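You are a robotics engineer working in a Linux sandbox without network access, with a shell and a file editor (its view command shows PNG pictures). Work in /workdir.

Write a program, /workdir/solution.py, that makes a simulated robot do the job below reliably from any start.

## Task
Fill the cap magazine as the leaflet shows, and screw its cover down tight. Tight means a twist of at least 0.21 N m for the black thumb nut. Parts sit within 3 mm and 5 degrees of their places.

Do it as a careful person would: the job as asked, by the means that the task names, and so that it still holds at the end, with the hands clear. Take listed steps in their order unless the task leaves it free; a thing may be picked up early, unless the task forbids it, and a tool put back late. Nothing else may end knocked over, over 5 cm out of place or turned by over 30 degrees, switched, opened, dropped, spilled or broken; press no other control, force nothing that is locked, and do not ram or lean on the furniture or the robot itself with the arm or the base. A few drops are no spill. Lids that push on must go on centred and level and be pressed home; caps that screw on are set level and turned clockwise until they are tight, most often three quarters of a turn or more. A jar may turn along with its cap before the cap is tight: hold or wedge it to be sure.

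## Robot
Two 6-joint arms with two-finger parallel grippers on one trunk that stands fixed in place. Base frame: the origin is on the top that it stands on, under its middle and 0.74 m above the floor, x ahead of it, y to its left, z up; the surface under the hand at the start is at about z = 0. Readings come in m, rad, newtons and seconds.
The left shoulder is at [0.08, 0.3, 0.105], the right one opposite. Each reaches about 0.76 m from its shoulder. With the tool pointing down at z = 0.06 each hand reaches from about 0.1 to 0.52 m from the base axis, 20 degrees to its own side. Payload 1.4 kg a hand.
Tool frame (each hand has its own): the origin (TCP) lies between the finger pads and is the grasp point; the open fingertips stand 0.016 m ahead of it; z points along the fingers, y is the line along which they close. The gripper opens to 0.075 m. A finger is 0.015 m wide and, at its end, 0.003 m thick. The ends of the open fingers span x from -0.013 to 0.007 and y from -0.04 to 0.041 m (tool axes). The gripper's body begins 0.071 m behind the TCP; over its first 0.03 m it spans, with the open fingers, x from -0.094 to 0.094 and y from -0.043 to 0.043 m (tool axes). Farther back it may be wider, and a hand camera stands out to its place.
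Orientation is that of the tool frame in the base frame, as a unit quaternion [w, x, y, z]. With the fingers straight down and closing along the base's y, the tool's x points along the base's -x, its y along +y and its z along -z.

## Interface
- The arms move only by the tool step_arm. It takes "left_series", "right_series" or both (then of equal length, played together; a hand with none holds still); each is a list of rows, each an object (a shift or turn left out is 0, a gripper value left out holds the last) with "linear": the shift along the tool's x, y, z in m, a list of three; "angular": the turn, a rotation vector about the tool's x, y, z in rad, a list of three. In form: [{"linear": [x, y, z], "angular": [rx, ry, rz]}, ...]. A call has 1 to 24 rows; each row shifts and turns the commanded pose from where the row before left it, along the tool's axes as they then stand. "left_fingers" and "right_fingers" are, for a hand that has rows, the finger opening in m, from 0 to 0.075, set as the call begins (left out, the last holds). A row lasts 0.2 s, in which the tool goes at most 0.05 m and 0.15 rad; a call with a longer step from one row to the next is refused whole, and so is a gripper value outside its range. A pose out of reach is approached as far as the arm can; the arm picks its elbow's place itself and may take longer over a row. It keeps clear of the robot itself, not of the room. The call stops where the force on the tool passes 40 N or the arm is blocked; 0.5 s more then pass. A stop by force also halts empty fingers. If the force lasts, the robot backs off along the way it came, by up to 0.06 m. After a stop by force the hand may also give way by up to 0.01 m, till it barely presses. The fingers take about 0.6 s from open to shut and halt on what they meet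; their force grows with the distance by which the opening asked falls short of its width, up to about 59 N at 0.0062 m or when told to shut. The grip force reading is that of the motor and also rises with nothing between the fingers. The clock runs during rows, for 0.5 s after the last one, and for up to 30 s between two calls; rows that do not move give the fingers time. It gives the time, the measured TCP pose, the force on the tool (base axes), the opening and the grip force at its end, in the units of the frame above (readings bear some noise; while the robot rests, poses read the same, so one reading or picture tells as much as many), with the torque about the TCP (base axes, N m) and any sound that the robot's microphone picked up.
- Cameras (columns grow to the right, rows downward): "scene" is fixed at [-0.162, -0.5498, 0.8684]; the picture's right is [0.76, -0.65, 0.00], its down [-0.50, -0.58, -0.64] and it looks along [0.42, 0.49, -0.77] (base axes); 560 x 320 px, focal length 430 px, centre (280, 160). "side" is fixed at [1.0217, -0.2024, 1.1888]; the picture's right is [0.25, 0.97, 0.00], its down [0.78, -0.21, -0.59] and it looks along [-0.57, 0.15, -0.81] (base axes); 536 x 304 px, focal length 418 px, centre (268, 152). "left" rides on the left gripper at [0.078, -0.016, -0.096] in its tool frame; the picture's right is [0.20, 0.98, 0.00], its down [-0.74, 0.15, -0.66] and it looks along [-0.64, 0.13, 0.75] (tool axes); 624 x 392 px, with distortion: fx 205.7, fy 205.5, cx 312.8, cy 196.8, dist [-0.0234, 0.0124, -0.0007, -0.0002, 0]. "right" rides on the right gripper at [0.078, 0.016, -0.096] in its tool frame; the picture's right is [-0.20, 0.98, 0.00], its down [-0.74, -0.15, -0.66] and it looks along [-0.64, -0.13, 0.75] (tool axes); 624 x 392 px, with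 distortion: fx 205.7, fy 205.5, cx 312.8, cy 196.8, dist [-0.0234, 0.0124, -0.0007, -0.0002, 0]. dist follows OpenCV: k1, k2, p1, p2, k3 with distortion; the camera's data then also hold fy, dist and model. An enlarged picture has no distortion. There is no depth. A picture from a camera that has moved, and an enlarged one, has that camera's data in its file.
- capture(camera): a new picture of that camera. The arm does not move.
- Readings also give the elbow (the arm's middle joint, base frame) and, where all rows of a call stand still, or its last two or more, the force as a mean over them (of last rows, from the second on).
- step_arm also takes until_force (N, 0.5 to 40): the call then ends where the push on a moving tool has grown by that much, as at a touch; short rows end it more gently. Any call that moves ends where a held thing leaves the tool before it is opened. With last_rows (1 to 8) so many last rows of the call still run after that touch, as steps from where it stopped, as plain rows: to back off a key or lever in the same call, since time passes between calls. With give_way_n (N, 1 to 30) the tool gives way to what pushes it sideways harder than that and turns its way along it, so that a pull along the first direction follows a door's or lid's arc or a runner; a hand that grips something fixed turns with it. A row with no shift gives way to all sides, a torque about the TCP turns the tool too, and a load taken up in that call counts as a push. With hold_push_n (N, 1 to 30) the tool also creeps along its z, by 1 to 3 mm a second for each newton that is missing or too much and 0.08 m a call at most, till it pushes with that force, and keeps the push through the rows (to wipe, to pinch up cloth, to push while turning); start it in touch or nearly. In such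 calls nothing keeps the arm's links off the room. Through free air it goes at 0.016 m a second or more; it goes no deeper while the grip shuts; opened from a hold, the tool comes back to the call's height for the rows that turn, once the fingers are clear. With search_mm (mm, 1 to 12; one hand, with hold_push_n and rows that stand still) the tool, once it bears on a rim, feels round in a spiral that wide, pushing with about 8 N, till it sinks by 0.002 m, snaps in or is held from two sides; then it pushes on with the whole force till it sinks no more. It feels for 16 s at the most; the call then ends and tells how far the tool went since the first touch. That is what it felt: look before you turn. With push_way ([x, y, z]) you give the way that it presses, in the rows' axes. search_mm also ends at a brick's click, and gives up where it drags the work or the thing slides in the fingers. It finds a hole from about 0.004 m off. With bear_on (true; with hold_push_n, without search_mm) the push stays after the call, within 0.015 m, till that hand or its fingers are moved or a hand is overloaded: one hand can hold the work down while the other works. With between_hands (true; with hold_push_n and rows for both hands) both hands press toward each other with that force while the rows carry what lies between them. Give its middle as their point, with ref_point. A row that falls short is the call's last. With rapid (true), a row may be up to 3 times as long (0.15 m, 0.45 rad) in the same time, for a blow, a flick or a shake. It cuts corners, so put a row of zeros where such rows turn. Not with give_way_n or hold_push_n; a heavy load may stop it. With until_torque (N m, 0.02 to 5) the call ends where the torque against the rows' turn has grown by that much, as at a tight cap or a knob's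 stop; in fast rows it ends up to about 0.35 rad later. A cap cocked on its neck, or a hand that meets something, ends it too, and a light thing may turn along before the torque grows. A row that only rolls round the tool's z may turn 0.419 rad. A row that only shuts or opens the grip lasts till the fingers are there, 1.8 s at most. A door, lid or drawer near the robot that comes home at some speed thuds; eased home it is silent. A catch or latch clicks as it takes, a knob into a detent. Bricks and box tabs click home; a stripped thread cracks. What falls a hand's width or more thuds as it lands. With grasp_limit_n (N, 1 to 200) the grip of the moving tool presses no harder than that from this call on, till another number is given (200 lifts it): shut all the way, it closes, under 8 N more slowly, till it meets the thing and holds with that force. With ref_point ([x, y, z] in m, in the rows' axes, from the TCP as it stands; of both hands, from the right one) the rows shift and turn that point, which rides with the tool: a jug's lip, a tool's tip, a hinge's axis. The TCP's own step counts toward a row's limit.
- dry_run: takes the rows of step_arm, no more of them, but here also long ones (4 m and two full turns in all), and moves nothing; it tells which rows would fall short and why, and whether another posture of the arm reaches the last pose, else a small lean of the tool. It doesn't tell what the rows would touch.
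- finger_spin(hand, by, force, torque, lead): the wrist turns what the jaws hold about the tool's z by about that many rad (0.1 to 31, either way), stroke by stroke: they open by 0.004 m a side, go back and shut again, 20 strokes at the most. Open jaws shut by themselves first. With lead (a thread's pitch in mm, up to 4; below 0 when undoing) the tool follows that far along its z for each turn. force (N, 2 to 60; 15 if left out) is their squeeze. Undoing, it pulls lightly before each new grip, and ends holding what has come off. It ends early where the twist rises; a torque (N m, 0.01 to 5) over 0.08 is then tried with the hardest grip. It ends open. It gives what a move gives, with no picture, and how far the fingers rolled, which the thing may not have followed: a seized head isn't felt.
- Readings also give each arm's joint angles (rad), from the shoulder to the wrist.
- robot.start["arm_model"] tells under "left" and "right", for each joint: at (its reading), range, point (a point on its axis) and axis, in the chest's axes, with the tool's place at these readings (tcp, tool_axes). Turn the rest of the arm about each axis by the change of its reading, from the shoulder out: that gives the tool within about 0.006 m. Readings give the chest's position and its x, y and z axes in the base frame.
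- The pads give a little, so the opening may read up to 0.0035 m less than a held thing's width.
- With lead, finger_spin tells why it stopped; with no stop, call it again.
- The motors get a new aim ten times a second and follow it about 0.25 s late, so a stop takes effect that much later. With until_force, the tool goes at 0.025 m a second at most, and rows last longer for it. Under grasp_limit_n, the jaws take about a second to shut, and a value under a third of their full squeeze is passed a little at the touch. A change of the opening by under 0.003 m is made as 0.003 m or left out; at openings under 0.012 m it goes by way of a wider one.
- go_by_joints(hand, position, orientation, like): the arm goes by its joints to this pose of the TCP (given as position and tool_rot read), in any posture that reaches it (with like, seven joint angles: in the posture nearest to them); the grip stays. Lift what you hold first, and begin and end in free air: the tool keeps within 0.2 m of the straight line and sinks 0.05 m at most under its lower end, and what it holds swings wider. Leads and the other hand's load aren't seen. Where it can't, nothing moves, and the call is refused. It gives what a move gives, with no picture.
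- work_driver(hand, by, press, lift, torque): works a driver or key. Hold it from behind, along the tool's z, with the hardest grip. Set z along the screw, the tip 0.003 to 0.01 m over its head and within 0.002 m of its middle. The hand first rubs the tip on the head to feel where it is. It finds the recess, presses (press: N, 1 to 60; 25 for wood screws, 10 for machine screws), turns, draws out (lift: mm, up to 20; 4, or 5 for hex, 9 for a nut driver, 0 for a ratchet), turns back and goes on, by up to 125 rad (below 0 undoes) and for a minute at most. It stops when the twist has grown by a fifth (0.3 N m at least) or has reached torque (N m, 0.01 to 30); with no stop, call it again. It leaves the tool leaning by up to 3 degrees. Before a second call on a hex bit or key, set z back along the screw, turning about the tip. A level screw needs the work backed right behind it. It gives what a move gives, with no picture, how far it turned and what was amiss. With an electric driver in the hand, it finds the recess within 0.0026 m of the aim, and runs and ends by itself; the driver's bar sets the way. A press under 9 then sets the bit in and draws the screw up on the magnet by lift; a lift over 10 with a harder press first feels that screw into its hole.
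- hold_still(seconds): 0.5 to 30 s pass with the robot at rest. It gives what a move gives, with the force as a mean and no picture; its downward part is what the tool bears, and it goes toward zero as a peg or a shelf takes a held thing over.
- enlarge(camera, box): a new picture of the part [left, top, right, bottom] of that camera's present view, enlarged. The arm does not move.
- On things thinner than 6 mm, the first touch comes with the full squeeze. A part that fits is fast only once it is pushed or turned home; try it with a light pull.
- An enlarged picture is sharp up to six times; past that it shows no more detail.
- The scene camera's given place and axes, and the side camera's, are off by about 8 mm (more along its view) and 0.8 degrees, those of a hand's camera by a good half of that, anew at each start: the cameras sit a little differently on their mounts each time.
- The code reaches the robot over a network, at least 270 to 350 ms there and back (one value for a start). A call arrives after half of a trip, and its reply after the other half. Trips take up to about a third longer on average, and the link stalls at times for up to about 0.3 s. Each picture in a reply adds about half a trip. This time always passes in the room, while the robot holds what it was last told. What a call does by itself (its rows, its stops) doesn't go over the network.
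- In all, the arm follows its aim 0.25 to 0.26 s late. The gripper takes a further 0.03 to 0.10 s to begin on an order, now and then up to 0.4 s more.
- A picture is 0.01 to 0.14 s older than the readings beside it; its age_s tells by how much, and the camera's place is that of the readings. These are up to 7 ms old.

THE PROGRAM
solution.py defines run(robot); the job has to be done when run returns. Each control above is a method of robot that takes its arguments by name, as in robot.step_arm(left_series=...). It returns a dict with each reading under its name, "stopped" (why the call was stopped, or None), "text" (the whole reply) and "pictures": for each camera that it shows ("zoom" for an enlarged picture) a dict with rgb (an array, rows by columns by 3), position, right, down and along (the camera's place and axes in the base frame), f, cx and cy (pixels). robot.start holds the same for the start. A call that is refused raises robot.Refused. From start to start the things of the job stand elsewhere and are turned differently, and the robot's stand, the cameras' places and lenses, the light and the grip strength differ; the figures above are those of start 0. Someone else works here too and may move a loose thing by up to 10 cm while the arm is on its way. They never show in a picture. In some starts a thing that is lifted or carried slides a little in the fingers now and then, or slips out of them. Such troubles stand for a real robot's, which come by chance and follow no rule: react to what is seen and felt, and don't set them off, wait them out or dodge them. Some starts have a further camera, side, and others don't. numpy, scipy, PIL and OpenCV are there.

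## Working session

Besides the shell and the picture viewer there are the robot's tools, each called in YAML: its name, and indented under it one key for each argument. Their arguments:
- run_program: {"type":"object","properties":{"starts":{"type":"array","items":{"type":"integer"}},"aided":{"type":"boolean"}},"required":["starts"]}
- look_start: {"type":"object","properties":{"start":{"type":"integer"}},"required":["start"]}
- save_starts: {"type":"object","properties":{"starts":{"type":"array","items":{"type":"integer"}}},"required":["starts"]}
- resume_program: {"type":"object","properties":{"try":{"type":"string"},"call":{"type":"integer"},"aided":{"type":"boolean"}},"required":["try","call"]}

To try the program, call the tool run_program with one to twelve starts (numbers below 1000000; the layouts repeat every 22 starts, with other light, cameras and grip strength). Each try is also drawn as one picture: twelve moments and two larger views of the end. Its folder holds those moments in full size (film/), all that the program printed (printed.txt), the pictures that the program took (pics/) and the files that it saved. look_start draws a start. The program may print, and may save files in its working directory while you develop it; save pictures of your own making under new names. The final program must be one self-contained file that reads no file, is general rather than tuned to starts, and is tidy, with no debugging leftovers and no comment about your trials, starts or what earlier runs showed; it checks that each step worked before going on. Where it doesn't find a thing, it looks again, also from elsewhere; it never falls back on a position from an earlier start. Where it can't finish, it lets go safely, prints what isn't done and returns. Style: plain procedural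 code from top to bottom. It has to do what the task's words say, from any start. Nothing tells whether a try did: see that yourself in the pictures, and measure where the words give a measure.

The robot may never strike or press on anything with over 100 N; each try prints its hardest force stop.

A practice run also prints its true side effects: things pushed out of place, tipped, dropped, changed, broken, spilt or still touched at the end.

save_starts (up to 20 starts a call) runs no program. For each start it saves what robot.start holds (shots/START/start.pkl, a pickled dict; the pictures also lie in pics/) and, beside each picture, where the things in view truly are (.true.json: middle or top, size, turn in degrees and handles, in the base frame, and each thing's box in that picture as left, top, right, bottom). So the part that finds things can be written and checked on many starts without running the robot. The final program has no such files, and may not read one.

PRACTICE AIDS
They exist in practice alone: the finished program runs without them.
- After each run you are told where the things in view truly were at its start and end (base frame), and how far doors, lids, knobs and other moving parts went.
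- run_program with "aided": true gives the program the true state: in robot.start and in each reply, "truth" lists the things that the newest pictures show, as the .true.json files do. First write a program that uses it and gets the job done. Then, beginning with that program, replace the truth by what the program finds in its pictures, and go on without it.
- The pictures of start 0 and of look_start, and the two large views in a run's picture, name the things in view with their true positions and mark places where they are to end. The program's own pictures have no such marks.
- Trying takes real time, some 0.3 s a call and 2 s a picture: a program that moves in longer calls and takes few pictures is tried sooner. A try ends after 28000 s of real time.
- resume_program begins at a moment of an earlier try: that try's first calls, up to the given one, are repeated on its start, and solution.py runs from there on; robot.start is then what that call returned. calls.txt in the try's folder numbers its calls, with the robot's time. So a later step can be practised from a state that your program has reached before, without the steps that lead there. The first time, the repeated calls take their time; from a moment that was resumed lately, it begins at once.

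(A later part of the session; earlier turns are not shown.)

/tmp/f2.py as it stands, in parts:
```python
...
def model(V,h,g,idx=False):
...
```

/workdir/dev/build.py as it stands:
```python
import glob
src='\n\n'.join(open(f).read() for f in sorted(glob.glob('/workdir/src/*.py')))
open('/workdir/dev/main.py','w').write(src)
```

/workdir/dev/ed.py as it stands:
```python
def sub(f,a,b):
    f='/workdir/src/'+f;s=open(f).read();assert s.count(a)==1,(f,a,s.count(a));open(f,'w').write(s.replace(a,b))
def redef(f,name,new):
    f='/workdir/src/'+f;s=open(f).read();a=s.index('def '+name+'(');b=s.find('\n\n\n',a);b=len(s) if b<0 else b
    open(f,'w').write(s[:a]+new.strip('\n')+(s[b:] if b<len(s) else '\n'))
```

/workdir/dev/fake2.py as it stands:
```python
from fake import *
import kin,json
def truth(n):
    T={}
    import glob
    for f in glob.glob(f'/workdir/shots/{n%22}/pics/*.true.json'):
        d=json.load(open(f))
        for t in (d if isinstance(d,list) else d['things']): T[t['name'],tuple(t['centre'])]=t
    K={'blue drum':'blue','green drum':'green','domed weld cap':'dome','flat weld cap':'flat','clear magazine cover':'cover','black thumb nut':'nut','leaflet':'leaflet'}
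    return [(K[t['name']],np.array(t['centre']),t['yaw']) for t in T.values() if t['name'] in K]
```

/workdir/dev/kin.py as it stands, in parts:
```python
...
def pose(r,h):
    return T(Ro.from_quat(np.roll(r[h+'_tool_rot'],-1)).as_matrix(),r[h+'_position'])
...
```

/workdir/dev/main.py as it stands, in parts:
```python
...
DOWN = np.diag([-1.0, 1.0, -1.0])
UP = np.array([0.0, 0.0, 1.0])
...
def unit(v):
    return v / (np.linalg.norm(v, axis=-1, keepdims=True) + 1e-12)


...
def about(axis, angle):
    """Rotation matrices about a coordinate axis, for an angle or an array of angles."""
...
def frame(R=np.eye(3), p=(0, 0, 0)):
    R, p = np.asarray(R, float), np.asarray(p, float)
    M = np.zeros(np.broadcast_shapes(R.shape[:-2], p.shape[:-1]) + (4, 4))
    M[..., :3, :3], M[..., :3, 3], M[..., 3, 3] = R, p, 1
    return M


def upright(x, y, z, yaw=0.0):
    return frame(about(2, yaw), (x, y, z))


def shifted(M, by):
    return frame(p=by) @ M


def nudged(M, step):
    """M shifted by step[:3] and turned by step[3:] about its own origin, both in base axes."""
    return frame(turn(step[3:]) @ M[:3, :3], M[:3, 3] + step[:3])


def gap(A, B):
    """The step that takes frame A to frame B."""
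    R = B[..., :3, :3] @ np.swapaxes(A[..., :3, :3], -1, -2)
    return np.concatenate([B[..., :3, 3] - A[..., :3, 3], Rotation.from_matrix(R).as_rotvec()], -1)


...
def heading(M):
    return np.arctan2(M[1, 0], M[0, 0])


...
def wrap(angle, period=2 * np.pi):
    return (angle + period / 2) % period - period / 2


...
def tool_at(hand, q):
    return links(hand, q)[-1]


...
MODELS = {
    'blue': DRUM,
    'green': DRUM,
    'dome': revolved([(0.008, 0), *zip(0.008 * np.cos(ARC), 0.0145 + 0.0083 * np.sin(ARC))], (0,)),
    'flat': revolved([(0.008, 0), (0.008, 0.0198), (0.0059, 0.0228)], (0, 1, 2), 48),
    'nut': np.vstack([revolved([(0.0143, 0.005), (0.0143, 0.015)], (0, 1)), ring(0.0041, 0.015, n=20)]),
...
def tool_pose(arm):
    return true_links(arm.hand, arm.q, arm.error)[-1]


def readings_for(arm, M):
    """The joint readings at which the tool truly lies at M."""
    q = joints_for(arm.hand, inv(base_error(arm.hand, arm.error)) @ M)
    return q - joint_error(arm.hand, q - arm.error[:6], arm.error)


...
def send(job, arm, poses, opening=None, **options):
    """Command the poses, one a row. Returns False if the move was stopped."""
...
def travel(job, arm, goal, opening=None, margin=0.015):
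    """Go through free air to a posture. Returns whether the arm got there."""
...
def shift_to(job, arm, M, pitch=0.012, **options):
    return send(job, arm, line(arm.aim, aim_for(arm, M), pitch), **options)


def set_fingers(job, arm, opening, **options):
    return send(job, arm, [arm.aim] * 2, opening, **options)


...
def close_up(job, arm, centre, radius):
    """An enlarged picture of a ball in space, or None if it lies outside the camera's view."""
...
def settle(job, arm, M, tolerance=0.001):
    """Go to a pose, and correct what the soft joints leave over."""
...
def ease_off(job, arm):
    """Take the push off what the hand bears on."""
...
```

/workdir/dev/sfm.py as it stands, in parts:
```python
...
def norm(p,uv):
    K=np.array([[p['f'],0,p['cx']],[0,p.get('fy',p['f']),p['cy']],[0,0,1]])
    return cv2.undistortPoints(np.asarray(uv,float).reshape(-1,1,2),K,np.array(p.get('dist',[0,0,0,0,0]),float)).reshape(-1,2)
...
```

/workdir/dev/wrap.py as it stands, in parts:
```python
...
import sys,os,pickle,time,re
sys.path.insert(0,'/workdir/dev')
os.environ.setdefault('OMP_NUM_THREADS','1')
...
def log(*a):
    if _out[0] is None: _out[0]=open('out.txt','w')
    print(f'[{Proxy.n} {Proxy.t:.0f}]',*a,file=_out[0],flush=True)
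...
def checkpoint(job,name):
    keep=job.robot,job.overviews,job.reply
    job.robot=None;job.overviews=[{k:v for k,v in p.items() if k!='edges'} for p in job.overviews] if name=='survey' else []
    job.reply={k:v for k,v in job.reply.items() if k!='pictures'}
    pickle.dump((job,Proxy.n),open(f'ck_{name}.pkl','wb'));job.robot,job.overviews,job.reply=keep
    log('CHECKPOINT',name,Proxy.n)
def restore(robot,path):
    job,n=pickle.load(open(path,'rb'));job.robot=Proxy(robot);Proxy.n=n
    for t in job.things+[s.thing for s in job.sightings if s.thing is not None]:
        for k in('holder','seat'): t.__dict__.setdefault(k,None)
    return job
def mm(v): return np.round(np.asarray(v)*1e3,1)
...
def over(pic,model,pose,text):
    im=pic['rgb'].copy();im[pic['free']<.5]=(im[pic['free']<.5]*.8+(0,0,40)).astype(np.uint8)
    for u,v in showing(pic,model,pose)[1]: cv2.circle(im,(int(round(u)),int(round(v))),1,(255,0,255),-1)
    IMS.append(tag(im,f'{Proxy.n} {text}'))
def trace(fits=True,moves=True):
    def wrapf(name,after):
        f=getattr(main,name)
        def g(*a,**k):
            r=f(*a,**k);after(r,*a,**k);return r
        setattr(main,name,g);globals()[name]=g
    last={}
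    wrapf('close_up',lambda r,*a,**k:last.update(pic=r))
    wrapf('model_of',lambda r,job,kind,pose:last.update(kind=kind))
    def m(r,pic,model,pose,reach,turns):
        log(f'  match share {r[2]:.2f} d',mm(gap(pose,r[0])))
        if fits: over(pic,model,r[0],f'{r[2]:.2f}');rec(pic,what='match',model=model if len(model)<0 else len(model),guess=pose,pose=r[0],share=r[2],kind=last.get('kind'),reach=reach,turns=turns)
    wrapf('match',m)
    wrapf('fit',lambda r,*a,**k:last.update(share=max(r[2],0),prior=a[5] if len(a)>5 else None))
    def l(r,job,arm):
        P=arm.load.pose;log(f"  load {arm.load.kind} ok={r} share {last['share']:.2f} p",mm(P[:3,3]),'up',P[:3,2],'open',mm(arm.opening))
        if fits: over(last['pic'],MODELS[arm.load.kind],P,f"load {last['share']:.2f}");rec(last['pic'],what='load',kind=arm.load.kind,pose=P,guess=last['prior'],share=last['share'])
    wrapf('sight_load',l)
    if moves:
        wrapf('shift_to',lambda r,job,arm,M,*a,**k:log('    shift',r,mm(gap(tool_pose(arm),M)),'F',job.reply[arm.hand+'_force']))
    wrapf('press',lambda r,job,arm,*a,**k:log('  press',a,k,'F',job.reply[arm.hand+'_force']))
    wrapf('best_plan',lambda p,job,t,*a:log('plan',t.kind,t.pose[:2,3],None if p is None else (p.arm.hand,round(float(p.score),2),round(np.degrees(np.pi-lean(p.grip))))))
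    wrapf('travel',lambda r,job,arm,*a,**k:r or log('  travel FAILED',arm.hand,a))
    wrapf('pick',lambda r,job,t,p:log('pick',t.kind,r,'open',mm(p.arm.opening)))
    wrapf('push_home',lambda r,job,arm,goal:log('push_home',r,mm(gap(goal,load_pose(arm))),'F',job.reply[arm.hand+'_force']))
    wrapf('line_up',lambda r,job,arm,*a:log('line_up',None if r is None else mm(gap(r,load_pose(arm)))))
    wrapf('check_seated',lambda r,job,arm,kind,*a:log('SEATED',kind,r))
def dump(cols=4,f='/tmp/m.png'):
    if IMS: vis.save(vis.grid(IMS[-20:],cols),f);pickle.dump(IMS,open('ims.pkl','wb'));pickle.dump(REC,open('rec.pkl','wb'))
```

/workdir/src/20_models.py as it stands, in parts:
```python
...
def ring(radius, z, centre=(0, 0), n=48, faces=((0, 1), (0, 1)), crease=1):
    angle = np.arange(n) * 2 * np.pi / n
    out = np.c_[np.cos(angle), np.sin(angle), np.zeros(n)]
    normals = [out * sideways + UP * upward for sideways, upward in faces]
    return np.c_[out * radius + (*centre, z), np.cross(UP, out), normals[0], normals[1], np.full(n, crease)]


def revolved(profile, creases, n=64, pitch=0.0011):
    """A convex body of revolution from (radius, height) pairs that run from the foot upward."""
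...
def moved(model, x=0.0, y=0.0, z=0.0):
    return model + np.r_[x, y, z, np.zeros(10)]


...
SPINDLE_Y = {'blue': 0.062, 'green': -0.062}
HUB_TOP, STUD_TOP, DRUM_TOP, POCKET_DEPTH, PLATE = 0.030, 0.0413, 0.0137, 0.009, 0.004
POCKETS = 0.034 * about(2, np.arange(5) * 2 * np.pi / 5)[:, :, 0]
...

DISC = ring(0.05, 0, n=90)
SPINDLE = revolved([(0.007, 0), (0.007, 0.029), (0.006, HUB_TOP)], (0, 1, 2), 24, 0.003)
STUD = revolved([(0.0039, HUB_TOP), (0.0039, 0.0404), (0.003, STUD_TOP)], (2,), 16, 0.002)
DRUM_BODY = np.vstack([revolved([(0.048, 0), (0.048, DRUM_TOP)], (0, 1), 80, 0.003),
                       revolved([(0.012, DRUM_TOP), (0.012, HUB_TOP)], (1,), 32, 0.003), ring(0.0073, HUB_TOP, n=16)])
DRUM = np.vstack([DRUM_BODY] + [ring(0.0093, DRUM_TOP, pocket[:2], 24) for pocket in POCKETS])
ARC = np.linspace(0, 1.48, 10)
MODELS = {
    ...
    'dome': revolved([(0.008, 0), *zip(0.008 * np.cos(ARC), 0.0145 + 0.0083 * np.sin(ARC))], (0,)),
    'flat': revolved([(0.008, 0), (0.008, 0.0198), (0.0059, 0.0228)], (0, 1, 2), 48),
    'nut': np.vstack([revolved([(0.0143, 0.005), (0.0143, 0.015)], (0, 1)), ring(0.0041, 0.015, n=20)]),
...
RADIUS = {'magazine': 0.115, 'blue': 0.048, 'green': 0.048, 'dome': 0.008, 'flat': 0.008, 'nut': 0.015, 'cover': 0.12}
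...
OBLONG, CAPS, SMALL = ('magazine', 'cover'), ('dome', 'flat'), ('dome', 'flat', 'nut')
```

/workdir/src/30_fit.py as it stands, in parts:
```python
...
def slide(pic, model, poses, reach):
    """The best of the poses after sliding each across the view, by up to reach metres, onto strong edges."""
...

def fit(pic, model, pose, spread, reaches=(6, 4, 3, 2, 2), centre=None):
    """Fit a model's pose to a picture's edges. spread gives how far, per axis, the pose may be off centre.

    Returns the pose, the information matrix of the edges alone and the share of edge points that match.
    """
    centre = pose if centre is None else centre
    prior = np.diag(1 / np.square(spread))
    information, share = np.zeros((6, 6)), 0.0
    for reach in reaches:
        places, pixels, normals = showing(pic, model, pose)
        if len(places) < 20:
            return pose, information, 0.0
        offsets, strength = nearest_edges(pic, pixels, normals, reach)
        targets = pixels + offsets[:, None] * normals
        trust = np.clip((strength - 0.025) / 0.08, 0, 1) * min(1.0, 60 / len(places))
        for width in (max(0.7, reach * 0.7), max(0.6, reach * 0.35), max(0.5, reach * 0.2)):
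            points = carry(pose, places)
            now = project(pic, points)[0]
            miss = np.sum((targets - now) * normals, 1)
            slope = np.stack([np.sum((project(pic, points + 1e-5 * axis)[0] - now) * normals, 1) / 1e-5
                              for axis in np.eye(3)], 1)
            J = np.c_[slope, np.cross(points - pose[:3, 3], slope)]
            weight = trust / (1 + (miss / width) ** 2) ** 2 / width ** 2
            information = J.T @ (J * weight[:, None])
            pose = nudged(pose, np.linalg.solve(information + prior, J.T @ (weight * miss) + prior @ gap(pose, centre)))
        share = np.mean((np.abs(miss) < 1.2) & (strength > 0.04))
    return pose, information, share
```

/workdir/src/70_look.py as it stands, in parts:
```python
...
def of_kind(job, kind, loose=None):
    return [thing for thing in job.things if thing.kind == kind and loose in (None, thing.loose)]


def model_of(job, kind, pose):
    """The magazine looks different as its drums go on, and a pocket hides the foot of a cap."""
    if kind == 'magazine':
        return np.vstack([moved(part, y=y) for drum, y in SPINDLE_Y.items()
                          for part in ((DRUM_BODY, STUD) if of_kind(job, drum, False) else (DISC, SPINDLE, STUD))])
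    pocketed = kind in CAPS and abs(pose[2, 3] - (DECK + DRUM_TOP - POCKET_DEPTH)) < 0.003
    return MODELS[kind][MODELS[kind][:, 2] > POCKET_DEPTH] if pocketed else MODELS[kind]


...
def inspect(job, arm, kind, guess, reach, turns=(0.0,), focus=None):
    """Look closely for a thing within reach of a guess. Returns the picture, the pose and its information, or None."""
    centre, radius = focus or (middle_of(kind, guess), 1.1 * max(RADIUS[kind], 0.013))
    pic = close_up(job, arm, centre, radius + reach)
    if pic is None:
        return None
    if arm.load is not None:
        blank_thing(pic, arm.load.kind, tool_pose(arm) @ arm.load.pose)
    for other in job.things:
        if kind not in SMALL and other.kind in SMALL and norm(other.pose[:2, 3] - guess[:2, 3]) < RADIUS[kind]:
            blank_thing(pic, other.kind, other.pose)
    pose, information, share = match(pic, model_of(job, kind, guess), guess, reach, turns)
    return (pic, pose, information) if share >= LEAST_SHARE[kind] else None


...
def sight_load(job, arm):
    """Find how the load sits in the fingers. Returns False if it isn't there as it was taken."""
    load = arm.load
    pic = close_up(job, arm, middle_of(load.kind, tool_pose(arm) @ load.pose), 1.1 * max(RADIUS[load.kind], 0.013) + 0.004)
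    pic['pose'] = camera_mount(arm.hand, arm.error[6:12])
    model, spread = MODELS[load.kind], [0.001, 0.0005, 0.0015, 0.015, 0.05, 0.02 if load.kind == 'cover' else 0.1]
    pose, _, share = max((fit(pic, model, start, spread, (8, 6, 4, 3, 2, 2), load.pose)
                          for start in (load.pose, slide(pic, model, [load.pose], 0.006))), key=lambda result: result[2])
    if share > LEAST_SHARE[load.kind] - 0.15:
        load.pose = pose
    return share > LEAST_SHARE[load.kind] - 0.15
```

```bash
cd /workdir && cat > /tmp/e.py <<'EOF'
import sys;sys.path.insert(0,'/workdir/dev')
from ed import *
sub('20_models.py',"revolved([(0.008, 0), (0.008, 0.0198), (0.0059, 0.0228)], (0, 1, 2), 48)","revolved([(0.008, 0.0006), (0.008, 0.01936), (0.00579, 0.0225)], (0, 1, 2), 48)")
sub('20_models.py',"""DRUM_BODY = np.vstack([revolved([(0.048, 0), (0.048, DRUM_TOP)], (0, 1), 80, 0.003),
                       revolved([(0.012, DRUM_TOP), (0.012, HUB_TOP)], (1,), 32, 0.003), ring(0.0073, HUB_TOP, n=16)])
DRUM = np.vstack([DRUM_BODY] + [ring(0.0093, DRUM_TOP, pocket[:2], 24) for pocket in POCKETS])
""","""DRUM = np.vstack([revolved([(0.048, 0), (0.048, DRUM_TOP)], (0, 1), 80, 0.003),
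                  revolved([(0.012, DRUM_TOP), (0.012, HUB_TOP)], (1,), 32, 0.003), ring(0.0073, HUB_TOP, n=16)]
                 + [ring(0.0093, DRUM_TOP, pocket[:2], 24) for pocket in POCKETS])
BARE_SEAT = np.vstack([ring(0.05, 0, n=90), SPINDLE, STUD])
FILLED_SEAT = np.vstack([ring(0.05, 0, n=90, faces=((0, -1), (1, 0))), ring(0.048, DRUM_TOP, n=90), ring(0.007, HUB_TOP, n=16), STUD])
""")
sub('20_models.py',"DISC = ring(0.05, 0, n=90)\n","")
sub('70_look.py',"""np.vstack([moved(part, y=y) for drum, y in SPINDLE_Y.items()
                          for part in ((DRUM_BODY, STUD) if of_kind(job, drum, False) else (DISC, SPINDLE, STUD))])""","""np.vstack([moved(FILLED_SEAT if of_kind(job, drum, False) else BARE_SEAT, y=y) for drum, y in SPINDLE_Y.items()])""")
redef('70_look.py','match','''
def best_fit(pic, model, starts, spread, centre=None):
    return max((fit(pic, model, start, spread, centre=centre) for start in starts), key=lambda result: result[2])


def match(pic, model, guess, reach, turns):
    """Search a picture, within reach of a guess, for a thing that stands upright, and fit its model."""
    ray = unit(guess[:3, 3] - pic['pose'][:3, 3])
    depths = np.arange(-int(reach / 0.006), int(reach / 0.006) + 1) * 0.006
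    turned = slide(pic, model, [guess @ upright(0, 0, 0, a) for a in turns], reach)
    starts = [guess, turned] + ([slide(pic, model, [shifted(turned, ray * d) for d in depths], reach)] if len(depths) > 1 else [])
    return best_fit(pic, model, starts, [0.02, 0.02, reach / 2, 3 * reach, 3 * reach, 0.2 if len(turns) > 1 else 0.03])
''')
sub('70_look.py',"""max((fit(pic, model, start, spread, (8, 6, 4, 3, 2, 2), load.pose)
                          for start in (load.pose, slide(pic, model, [load.pose], 0.006))), key=lambda result: result[2])""","best_fit(pic, model, [load.pose, slide(pic, model, [load.pose], 0.006)], spread, load.pose)")
sub('30_fit.py',"def fit(pic, model, pose, spread, reaches=(6, 4, 3, 2, 2), centre=None):","def fit(pic, model, pose, spread, centre=None):")
sub('30_fit.py',"for reach in reaches:","for reach in (8, 6, 4, 3, 2, 2):")
sub('70_look.py',"""        if kind not in SMALL and other.kind in SMALL and norm(other.pose[:2, 3] - guess[:2, 3]) < RADIUS[kind]:""","""        on_it = norm(other.pose[:2, 3] - guess[:2, 3]) < RADIUS[kind] and other.holder is not None
        if on_it and kind not in SMALL and other.kind != kind:""")
EOF
python3 /tmp/e.py && python3 dev/build.py
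sed -i "s/wrapf('fit',lambda r,\*a,\*\*k:last.update(share=max(r\[2\],0),prior=a\[5\] if len(a)>5 else None))/wrapf('best_fit',lambda r,*a,**k:last.update(share=max(r[2],0),prior=a[4] if len(a)>4 else None))/" dev/wrap.py; grep -c best_fit dev/wrap.py
```

```text
1
```

resume_program:
  try: "016_start0"
  call: 680

```text
start 0: the program ran to its end; ended at 1038 s after 31 calls; force stops 0; side effects: cm cover is still touched; picture: runs/018_start0/film.png
truly, at the start (base frame, m): blue drum middle [0.191, 0.221, 0.015], turned 70.0 degrees; domed weld cap middle [0.518, 0.323, 0.011], turned 180.0 degrees; domed weld cap middle [0.525, 0.225, 0.011], turned -154.0 degrees; domed weld cap middle [0.198, 0.128, 0.011], turned 166.0 degrees; domed weld cap middle [0.361, 0.38, 0.011], turned -142.0 degrees; domed weld cap middle [0.528, 0.076, 0.011], turned -11.0 degrees; green drum middle [0.135, -0.068, 0.015], turned -99.0 degrees; flat weld cap middle [0.286, -0.199, 0.011], turned 97.0 degrees; flat weld cap middle [0.377, -0.412, 0.011], turned -137.0 degrees; flat weld cap middle [0.524, -0.354, 0.011], turned 76.0 degrees; flat weld cap middle [0.149, -0.183, 0.011], turned -4.0 degrees; clear magazine cover middle [0.443, 0.005, 0.013], turned -89.0 degrees; black thumb nut middle [0.237, -0.383, 0.008], turned 175.0 degrees; black thumb nut middle [0.291, -0.269, 0.008], turned 102.0 degrees; leaflet middle [0.654, -0.025, 0.133], turned -90.0 degrees
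truly, at the end (base frame, m): blue drum middle [0.3, 0.062, 0.045], turned 54.0 degrees; domed weld cap middle [0.289, 0.094, 0.046], turned 137.0 degrees; domed weld cap middle [0.327, 0.042, 0.046], turned 161.0 degrees; domed weld cap middle [0.289, 0.029, 0.046], turned 173.0 degrees; domed weld cap middle [0.327, 0.082, 0.046], turned 164.0 degrees; domed weld cap middle [0.265, 0.062, 0.046], turned -32.0 degrees; green drum middle [0.3, -0.062, 0.045], turned -163.0 degrees; flat weld cap middle [0.266, -0.061, 0.046], turned 89.0 degrees; flat weld cap middle [0.29, -0.03, 0.046], turned -49.0 degrees; flat weld cap middle [0.327, -0.083, 0.046], turned 87.0 degrees; flat weld cap middle [0.289, -0.094, 0.046], turned 26.0 degrees; flat weld cap middle [0.328, -0.043, 0.046], turned 17.0 degrees; clear magazine cover middle [0.3, 0.0, 0.074], turned -91.0 degrees; black thumb nut middle [0.237, -0.383, 0.008], turned 175.0 degrees; black thumb nut middle [0.3, -0.062, 0.078], turned 43.0 degrees; leaflet middle [0.654, -0.025, 0.133], turned -90.0 degrees
```

```bash
cd /workdir && cut -c1-700 runs/018_start0/out.txt | tail -32
```

```text
[687 824]   match share 0.56 d [ 0.6 -0.8  0.1  2.6 -0.4  3. ]
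[688 827]     shift True [ 0.9  1.6 -2.4 -2.4 10.6  3.2] F [3.9, 1.3, 1.3]
[689 828]     shift True [ 1.7 -0.2  0.9 -2.3 -4.4 -2. ] F [0.8, -0.1, 0.1]
[690 829]     shift True [-0.9  0.1  0.9 -0.5  1.8 -1.2] F [2.5, 0.8, -0.2]
[691 830]     shift True [-0.4 -0.3  1.  -2.1 -1.4 -1.4] F [-1.0, -0.5, -0.6]
[693 833]     shift True [ 0.4 -0.1  3.4  1.  -6.5  0.1] F [0.2, -0.5, -3.4]
[694 833]   load nut ok=True share 0.62 p [ 0.3 -0.1 21.4] up [ 0.004  0.002 -1.   ] open 28.8
[694 833] pick nut True open 28.8
[696 838]   match share 0.86 d [-0.2  0.6 -0.7  2.9 -1.7 19.3]
[697 838]   load nut ok=True share 0.60 p [ 0.2 -0.  21.4] up [ 0.007  0.003 -1.   ] open 28.8
[698 841]     shift True [ 0.4 -0.5 -2.4  0.9 -1.5  3.6] F [1.1, 1.3, 2.0]
[699 842]     shift True [ 0.   1.1  1.   3.1 -6.  -2.9] F [1.3, 1.7, 0.6]
[700 843]     shift True [-0.1  0.6  1.   3.1 -1.7 -0.9] F [-2.0, -1.8, 0.4]
[701 843]   match share 0.79 d [ 0.   0.2 -0.7  5.4  1.8 -2.1]
[702 843]   load nut ok=True share 0.57 p [ 0.2 -0.  21.5] up [ 0.007  0.002 -1.   ] open 28.8
[702 843] line_up [-0.1 -0.4 10.4 -5.1  1.   3.2]
[702 843] q [ 0.897  0.283  1.618  1.295 -0.05   1.513]
[702 843] CHECKPOINT lined 702
[703 845]     shift True [ 0.1  0.1 -1.2 -0.5  0.3  2.1] F [0.1, 0.6, 1.6]
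[703 845] h [-0.1 -0.5  7.6 -4.6  0.7  1.1]
[704 846]     shift True [ 0.3 -0.4 -3.8  1.   1.6 -1. ] F [1.6, 1.4, 4.5]
[704 846] h [-0.4 -0.2  7.4 -5.6 -0.9  2.1]
[705 847]     shift True [ 0.2  0.  -3.8 -2.1  4.7 -1.7] F [1.6, 2.7, 7.0]
[705 847] h [-0.5 -0.2  7.1 -3.5 -5.6  3.8]
[705 847] CHECKPOINT down 705
[706 914] t: 913.5 | right_force: [-0.2, 0.5, 0.1] | right_mean force: [-0.07, 0.36, 0.63] | right_wrist_torque: [0.01, 0.0, 0.02] | right_opening: 0.075 | right_gripper_force: 0.1 | right_joint angles: [0.649, 0.209, 0.0, 1.77, 1.197, 1.632, 2.054] | fingers rolled: 3.368 | strokes: 5
[706 914] h [   1.8   -3.3   -4.5  -35.5    5.3 2472. ]
[708 973] STOP finger_spin the arm has no room for the strokes
[708 973] t: 973.1 | right_force: [-1.5, -0.6, 2.3] | right_wrist_torque: [-0.05, -0.06, -0.04] | right_opening: 0.0291 | right_gripper_force: 16.6 | right_joint angles: [0.634, 0.197, 0.0, 1.789, 1.187, 1.621, 2.053] | fingers rolled: 0.052 | strokes: 3 | stopped: the arm has no room for the strokes
[708 973] h [   2.2   -7.2   -5.2  -26.    -5.5 2457.5]
[710 1038] t: 1037.5 | right_force: [-0.1, -0.5, 0.9] | right_mean force: [-0.4, 0.25, 0.26] | right_wrist_torque: [0.02, 0.0, -0.03] | right_opening: 0.075 | right_gripper_force: 0.0 | right_joint angles: [0.611, 0.173, 0.0, 1.822, 1.161, 1.597, 2.054] | fingers rolled: 0.052 | strokes: 3
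[710 1038] h [   3.7  -10.7   -4.5  -14.2  -42.4 2433. ]
```

View /tmp/m.png

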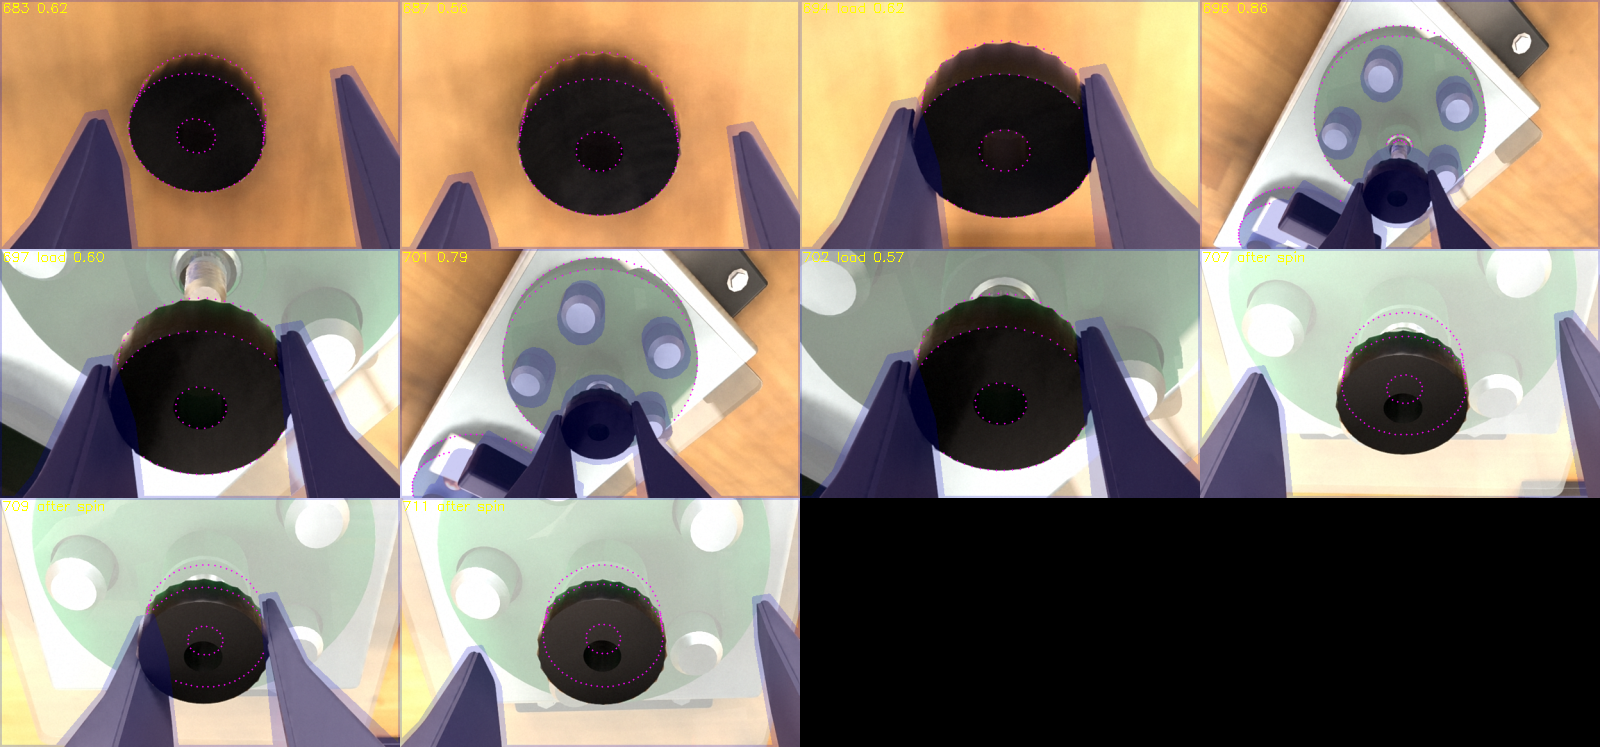

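```bash
cd /workdir && cat > solution.py <<'EOF'
import sys;sys.path.insert(0,'/workdir/dev')
import wrap;wrap.trace(moves=False)
from wrap import *
def follow(job, arm, path, **options):
    lag = gap(tool_at(arm.hand, arm.q), arm.aim)
    return send(job, arm, [nudged(M, lag) for M in tool_at(arm.hand, readings_for(arm, np.array(path)))], **options)
def run(robot):
  job=restore(robot,f'/workdir/runs/018_start0/ck_lined.pkl');arm=job.arms[1];goal=job.goal
  def st(s): log(s,'h',mm(gap(goal,tool_pose(arm)@grip_i)[:3]),'q6',round(arm.q[5],3),'lag',mm(gap(tool_at(arm.hand,arm.q),arm.aim)),'F',job.reply['right_force'],'T',job.reply['right_wrist_torque'],'op',mm(arm.opening),job.reply['right_gripper_force'])
  def tr():
      p=close_up(job,arm,goal[:3,3]+.01*UP,.03);over(p,MODELS['nut'],goal,'')
      r=job.robot.capture(camera='right');log('   TRUTH',[t for t in r['truth'] if 'nut' in t['name'] and abs(t['centre'][1])<.1] if isinstance(r['truth'],list) else r['truth'])
  try:
    grip_i=arm.load.pose;grip=inv(grip_i);x,y,z=goal[:3,3];radial=np.arctan2(y+.3,x-.06)
    grip=upright(0,0,0,-heading(grip@frame(DOWN)))@grip;grip_i=inv(grip)
    yaws=radial+np.linspace(1.6,-1.6,25)
    at=lambda yaw,h:upright(x,y,z+h,yaw)@grip
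    log(readings_for(arm,np.array([at(a,.007) for a in yaws[::6]])))
    travel(job,arm,readings_for(arm,at(yaws[0],.025)));settle(job,arm,at(yaws[0],.011));st('hover')
    shift_to(job,arm,at(yaws[0],.003));st('down')
    h=(tool_pose(arm)@grip_i)[2,3]-z
    for k in range(12):
        if k==0:
            for j in range(4): ok=follow(job,arm,[at(a,h-.0002*(yaws[6*j]-a)) for a in yaws[6*j+1:6*j+7]],until_torque=.3);h=(tool_pose(arm)@grip_i)[2,3]-z;st(f' part {ok}')
        else: ok=follow(job,arm,[at(a,h-.0002*(yaws[0]-a)) for a in yaws[1:]],until_torque=.3);st(f'stroke {k} {ok}')
        h=(tool_pose(arm)@grip_i)[2,3]-z
        if not ok: job.h=h;job.grip=grip;checkpoint(job,'tight');tr();break
        ease_off(job,arm);set_fingers(job,arm,.042);st('  open');tr();arm.load=None
        follow(job,arm,[at(a,h) for a in yaws[-2::-1]]);settle(job,arm,at(yaws[0],h));set_fingers(job,arm,0);st('  shut')
  finally: dump()
EOF
```

```text
(no output)
```

resume_program:
  try: "018_start0"
  call: 702
  aided: true

```text
start 0: the program ran to its end; ended at 1012 s after 80 calls; force stops 0; side effects: cm nut is still touched; picture: runs/019_start0/film.png
truly, at the start (base frame, m): blue drum middle [0.191, 0.221, 0.015], turned 70.0 degrees; domed weld cap middle [0.518, 0.323, 0.011], turned 180.0 degrees; domed weld cap middle [0.525, 0.225, 0.011], turned -154.0 degrees; domed weld cap middle [0.198, 0.128, 0.011], turned 166.0 degrees; domed weld cap middle [0.361, 0.38, 0.011], turned -142.0 degrees; domed weld cap middle [0.528, 0.076, 0.011], turned -11.0 degrees; green drum middle [0.135, -0.068, 0.015], turned -99.0 degrees; flat weld cap middle [0.286, -0.199, 0.011], turned 97.0 degrees; flat weld cap middle [0.377, -0.412, 0.011],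 turned -137.0 degrees; flat weld cap middle [0.524, -0.354, 0.011], turned 76.0 degrees; flat weld cap middle [0.149, -0.183, 0.011], turned -4.0 degrees; clear magazine cover middle [0.443, 0.005, 0.013], turned -89.0 degrees; black thumb nut middle [0.237, -0.383, 0.008], turned 175.0 degrees; black thumb nut middle [0.291, -0.269, 0.008], turned 102.0 degrees; leaflet middle [0.654, -0.025, 0.133], turned -90.0 degrees
truly, at the end (base frame, m): blue drum middle [0.3, 0.062, 0.045], turned 54.0 degrees; domed weld cap middle [0.289, 0.094, 0.046], turned 137.0 degrees; domed weld cap middle [0.327, 0.042, 0.046], turned 161.0 degrees; domed weld cap middle [0.289, 0.029, 0.046], turned 173.0 degrees; domed weld cap middle [0.327, 0.082, 0.046], turned 164.0 degrees; domed weld cap middle [0.265, 0.062, 0.046], turned -32.0 degrees; green drum middle [0.3, -0.062, 0.045], turned -163.0 degrees; flat weld cap middle [0.266, -0.061, 0.046], turned 89.0 degrees; flat weld cap middle [0.29, -0.03, 0.046], turned -49.0 degrees; flat weld cap middle [0.327, -0.083, 0.046], turned 87.0 degrees; flat weld cap middle [0.289, -0.094, 0.046], turned 26.0 degrees; flat weld cap middle [0.328, -0.043, 0.046], turned 17.0 degrees; clear magazine cover middle [0.301, 0.0, 0.074], turned -90.0 degrees; black thumb nut middle [0.237, -0.383, 0.008], turned 175.0 degrees; black thumb nut middle [0.3, -0.062, 0.072], turned -159.0 degrees; leaflet middle [0.654, -0.025, 0.133], turned -90.0 degrees
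```

```bash
cd /workdir && cut -c1-260 runs/019_start0/out.txt | sed 's/"name.*thumb nut//' 
```

```text
[702 0] [[ 0.895  0.303  1.604  1.285 -0.047  1.396]
 [ 0.85   0.428  1.433  1.336 -0.044  0.641]
 [ 0.765  0.478  1.36   1.359 -0.039 -0.073]
 [ 0.68   0.426  1.438  1.331 -0.036 -0.788]
 [ 0.636  0.3    1.611  1.279 -0.035 -1.544]]
[705 848] hover h [-0.8 -0.3 11.4] q6 1.395 lag [  1.3  -1.2  -0.2  -4.9   0.8 -12.3] F [0.0, 0.4, 0.5] T [-0.04, -0.02, 0.03] op 28.8 59.3
[706 849] down h [-0.8 -0.1  7.1] q6 1.393 lag [  2.1  -1.   -4.3  -4.4   0.6 -10.5] F [-0.6, -1.2, 2.0] T [-0.05, 0.12, 0.08] op 28.5 59.2
[707 851]  part True h [ 0.1 -0.4  6.8] q6 0.646 lag [  2.1  -0.6  -4.   -7.4   2.2 -14.5] F [-2.3, -1.8, 2.6] T [0.03, -0.07, 0.09] op 28.5 59.0
[708 853]  part True h [ 0.3 -0.3  7. ] q6 -0.075 lag [  1.8  -0.3  -4.5  -4.4   5.3 -13.9] F [3.1, 2.7, 3.6] T [0.01, 0.12, 0.12] op 28.5 59.2
[709 855]  part True h [ 0.5 -0.6  6.9] q6 -0.785 lag [  1.3   0.3  -4.6  -4.4   1.3 -13.8] F [6.0, 3.6, 5.7] T [-0.13, 0.15, 0.11] op 28.5 58.7
[710 857]  part True h [-0.5 -0.2  6.7] q6 -1.548 lag [  1.8   0.4  -4.5  -3.3   0.6 -11. ] F [4.3, 1.6, 4.3] T [-0.06, 0.15, 0.07] op 28.5 58.8
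[712 859]   open h [-0.  -0.1  5.7] q6 -1.552 lag [ 1.3  0.4 -0.6 -0.9 -3.1 -5.9] F [-0.6, -1.2, 0.5] T [-0.04, 0.0, 0.01] op 41.5 0.1
[714 859]    TRUTH [{'name': 'black thumb nut', 'centre': [0.3, -0.062, 0.078], 'size': [0.03, 0.03, 0.015], 'yaw': 34.0, 'tilt': 0, 'foot_top_z': [0.07, 0.085]}]
[718 869]   shut h [-0.9  0.1  6.6] q6 1.4 lag [-0.1 -1.   3.2 -4.  -6.1 -2.6] F [0.4, 0.9, -0.2] T [-0.12, 0.11, -0.01] op 28.5 59.4
[719 875] stroke 1 True h [ 0.4 -1.4  6.4] q6 -1.541 lag [ -0.4   0.2   2.7  11.3  -1.2 -11.3] F [5.9, 4.3, 2.5] T [-0.09, 0.1, 0.02] op 28.5 59.2
[720 877]   open h [-0.1 -0.4  6. ] q6 -1.543 lag [  0.   -0.8   3.1   7.7  -1.6 -10.6] F [2.0, 0.6, 0.5] T [-0.07, 0.01, 0.05] op 41.5 0.1
[722 877]    TRUTH [{'name': 'black thumb nut', 'centre': [0.3, -0.062, 0.077], 'size': [0.03, 0.03, 0.015], 'yaw': -149.0, 'tilt': 0, 'foot_top_z': [0.07, 0.085]}]
[725 886]   shut h [-0.6 -0.7  6.4] q6 1.398 lag [-0.3 -0.8  3.2 -5.5 -3.7 -0.4] F [1.9, 2.3, 0.4] T [-0.14, 0.18, -0.02] op 28.5 58.6
[726 892] stroke 2 True h [-0.7  0.   5.9] q6 -1.532 lag [  0.4  -1.    2.8   6.5  -7.1 -19.3] F [1.8, 1.8, 0.6] T [0.23, -0.1, 0.1] op 28.5 59.0
[727 893]   open h [-0.1  0.1  6.2] q6 -1.541 lag [-0.1 -1.1  2.6  2.2 -2.  -8.9] F [1.2, 1.1, -0.3] T [0.01, 0.01, 0.05] op 41.5 0.1
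[729 893]    TRUTH [{'name': 'black thumb nut', 'centre': [0.3, -0.062, 0.076], 'size': [0.03, 0.03, 0.015], 'yaw': 29.0, 'tilt': 0, 'foot_top_z': [0.069, 0.084]}]
[732 902]   shut h [-1.2  0.4  5.6] q6 1.398 lag [ 0.  -2.1  1.8 -2.4 -2.4 -3.3] F [0.9, 2.0, 0.0] T [-0.13, 0.12, 0.0] op 28.5 59.2
[733 908] stroke 3 True h [ 0.8 -1.6  5.1] q6 -1.531 lag [ -0.7  -0.6   1.9   4.7  -4.4 -15. ] F [2.4, 3.0, 1.5] T [-0.04, -0.01, 0.1] op 28.5 59.2
[734 909]   open h [ 0.4 -1.4  4.8] q6 -1.531 lag [ -0.3  -0.8   2.2   6.   -3.8 -16.9] F [1.7, 0.8, 0.0] T [0.01, 0.04, 0.05] op 41.5 0.0
[736 909]    TRUTH [{'name': 'black thumb nut', 'centre': [0.3, -0.062, 0.076], 'size': [0.03, 0.03, 0.015], 'yaw': -153.0, 'tilt': 0, 'foot_top_z': [0.068, 0.083]}]
[741 920]   shut h [-0.9 -0.1  6.2] q6 1.396 lag [ 1.5 -2.9  2.9 -3.8 -4.2 -3.3] F [0.6, 1.5, -0.4] T [-0.11, 0.05, -0.03] op 28.5 59.2
[742 926] stroke 4 True h [ 0.2 -1.1  5.6] q6 -1.531 lag [  1.3  -1.9   1.6   1.7 -10.3 -15.2] F [6.0, 4.2, 2.7] T [0.05, 0.14, 0.08] op 28.5 59.2
[743 927]   open h [ 0.7 -1.8  5.5] q6 -1.531 lag [  0.8  -1.2   1.8   1.7 -11.9 -11.9] F [0.1, 0.0, -0.8] T [-0.03, 0.01, 0.03] op 42.5 0.1
[745 927]    TRUTH [{'name': 'black thumb nut', 'centre': [0.3, -0.062, 0.075], 'size': [0.03, 0.03, 0.015], 'yaw': 25.0, 'tilt': 0, 'foot_top_z': [0.068, 0.083]}]
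[748 936]   shut h [-0.5 -0.7  5.8] q6 1.4 lag [-0.7 -1.6  1.6  1.9 -1.7 -4.4] F [-0.1, -1.2, 0.2] T [0.03, -0.1, 0.01] op 28.5 58.7
[749 942] stroke 5 True h [-1.1  0.1  5. ] q6 -1.539 lag [  0.3  -1.8   1.4   6.1  -5.9 -12.9] F [-4.2, -3.5, -1.0] T [0.13, -0.08, 0.1] op 28.5 59.2
[750 943]   open h [-0.4 -0.2  5.2] q6 -1.541 lag [-0.4 -1.5  1.3  5.  -5.6 -8.3] F [0.8, -0.3, 0.3] T [-0.05, 0.06, -0.01] op 42.5 0.1
[752 943]    TRUTH [{'name': 'black thumb nut', 'centre': [0.3, -0.062, 0.075], 'size': [0.03, 0.03, 0.015], 'yaw': -159.0, 'tilt': 0, 'foot_top_z': [0.067, 0.082]}]
[755 952]   shut h [-0.5 -0.7  5.9] q6 1.395 lag [-0.7 -0.9  1.  -5.  -5.7 -1.2] F [-0.7, -1.6, 0.2] T [0.1, -0.12, 0.02] op 28.5 59.0
[756 958] stroke 6 True h [-1.1  0.3  4.7] q6 -1.541 lag [  0.3  -1.4   0.5   4.6  -4.8 -12.3] F [-2.5, -3.5, -0.3] T [0.15, -0.07, 0.11] op 28.5 59.2
[757 960]   open h [-0.6 -0.2  4.7] q6 -1.541 lag [-0.1 -0.8  0.5  3.8 -5.7 -9.7] F [0.4, -0.1, -0.2] T [-0.02, 0.03, 0.01] op 41.5 0.0
[759 960]    TRUTH [{'name': 'black thumb nut', 'centre': [0.3, -0.062, 0.074], 'size': [0.03, 0.03, 0.015], 'yaw': 18.0, 'tilt': 0, 'foot_top_z': [0.066, 0.081]}]
[764 971]   shut h [-0.9 -0.5  5. ] q6 1.395 lag [-0.7 -3.3  2.5 -2.7  0.7 -0.3] F [-1.3, -1.0, -1.1] T [0.17, -0.14, -0.02] op 28.5 59.5
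[765 976] stroke 7 True h [ 0.3 -1.3  4.1] q6 -1.524 lag [ -1.1  -2.1   2.3   0.6  -8.7 -16.6] F [-0.3, -1.0, 0.2] T [0.14, -0.26, 0.09] op 28.5 59.3
[766 978]   open h [ 0.6 -1.4  4.2] q6 -1.524 lag [ -1.3  -2.    2.2   0.6  -8.2 -15.9] F [1.4, 0.3, 0.1] T [-0.02, 0.04, 0.04] op 41.5 0.1
[768 978]    TRUTH [{'name': 'black thumb nut', 'centre': [0.3, -0.062, 0.073], 'size': [0.03, 0.03, 0.015], 'yaw': -163.0, 'tilt': 0, 'foot_top_z': [0.066, 0.081]}]
[772 988]   shut h [-1.1 -0.3  3.7] q6 1.393 lag [-1.4 -3.4  1.7  0.5 -1.6 -0.1] F [-0.2, -1.0, 0.9] T [0.09, -0.07, 0.01] op 28.5 59.2
[773 995] stroke 8 True h [ 0.  -0.9  3.2] q6 -1.529 lag [ -1.4  -2.6   1.9   3.   -4.3 -14.5] F [1.7, 1.9, 1.9] T [-0.12, 0.09, 0.08] op 28.5 58.5
[774 996]   open h [-0.3 -0.4  3.1] q6 -1.534 lag [ -1.1  -3.    2.    3.6  -4.4 -11.2] F [1.2, 1.1, 0.8] T [-0.01, 0.02, 0.02] op 41.5 0.0
[776 996]    TRUTH [{'name': 'black thumb nut', 'centre': [0.3, -0.062, 0.073], 'size': [0.03, 0.03, 0.015], 'yaw': 16.0, 'tilt': 0, 'foot_top_z': [0.065, 0.08]}]
[779 1005]   shut h [-1.  -0.3  3.3] q6 1.4 lag [-1.4 -2.6  2.4 -1.8 -5.5 -2.9] F [1.5, -0.4, -0.8] T [-0.02, 0.1, -0.04] op 28.5 58.8
[780 1011] STOP step_arm stopped in row 24 (right hand): the torque grew by the amount asked; the commanded pose is now the measured one
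[780 1011] stroke 9 False h [-0.2 -0.9  2.5] q6 -1.47 lag [0. 0. 0. 0. 0. 0.] F [-0.8, -1.0, -0.2] T [-0.08, 0.08, -0.08] op 28.5 59.5
[780 1011] CHECKPOINT tight 780
[782 1011]    TRUTH [{'name': 'black thumb nut', 'centre': [0.3, -0.062, 0.072], 'size': [0.03, 0.03, 0.015], 'yaw': -159.0, 'tilt': 0, 'foot_top_z': [0.065, 0.08]}]
```

```bash
cd /workdir && cat > solution.py <<'EOF'
import sys;sys.path.insert(0,'/workdir/dev')
from wrap import *
def run(robot):
    job=restore(robot,f'/workdir/runs/019_start0/ck_tight.pkl');arm=job.arms[1];q0=arm.q[5]
    for k in range(26):
        d=.008 if k<12 else .02
        arm.aim=arm.aim;ok=send(job,arm,[arm.aim@frame(about(2,d))]*3)
        log(k,ok,'dq6',round(arm.q[5]-q0,4),'lag',mm(gap(tool_at(arm.hand,arm.q),arm.aim)),'F',job.reply['right_force'],'T',job.reply['right_wrist_torque'],[l for l in job.reply['text'].split('\n') if not re.match(r'left_|chest|right_|t:',l)])
EOF
```

```text
(no output)
```

resume_program:
  try: "019_start0"
  call: 780

```text
start 0: the program ran to its end; ended at 1048 s after 26 calls; force stops 0; side effects: cm nut is still touched; picture: runs/020_start0/film.png
truly, at the start (base frame, m): blue drum middle [0.191, 0.221, 0.015], turned 70.0 degrees; domed weld cap middle [0.518, 0.323, 0.011], turned 180.0 degrees; domed weld cap middle [0.525, 0.225, 0.011], turned -154.0 degrees; domed weld cap middle [0.198, 0.128, 0.011], turned 166.0 degrees; domed weld cap middle [0.361, 0.38, 0.011], turned -142.0 degrees; domed weld cap middle [0.528, 0.076, 0.011], turned -11.0 degrees; green drum middle [0.135, -0.068, 0.015], turned -99.0 degrees; flat weld cap middle [0.286, -0.199, 0.011], turned 97.0 degrees; flat weld cap middle [0.377, -0.412, 0.011], turned -137.0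 degrees; flat weld cap middle [0.524, -0.354, 0.011], turned 76.0 degrees; flat weld cap middle [0.149, -0.183, 0.011], turned -4.0 degrees; clear magazine cover middle [0.443, 0.005, 0.013], turned -89.0 degrees; black thumb nut middle [0.237, -0.383, 0.008], turned 175.0 degrees; black thumb nut middle [0.291, -0.269, 0.008], turned 102.0 degrees; leaflet middle [0.654, -0.025, 0.133], turned -90.0 degrees
truly, at the end (base frame, m): blue drum middle [0.3, 0.062, 0.045], turned 54.0 degrees; green drum middle [0.3, -0.062, 0.045], turned -163.0 degrees; flat weld cap middle [0.266, -0.061, 0.046], turned 89.0 degrees; flat weld cap middle [0.29, -0.03, 0.046], turned -49.0 degrees; flat weld cap middle [0.327, -0.083, 0.046], turned 87.0 degrees; flat weld cap middle [0.328, -0.043, 0.046], turned 17.0 degrees; clear magazine cover middle [0.301, 0.0, 0.074], turned -90.0 degrees; black thumb nut middle [0.237, -0.383, 0.008], turned 175.0 degrees; black thumb nut middle [0.3, -0.062, 0.072], turned -165.0 degrees; leaflet middle [0.654, -0.025, 0.133], turned -90.0 degrees
```

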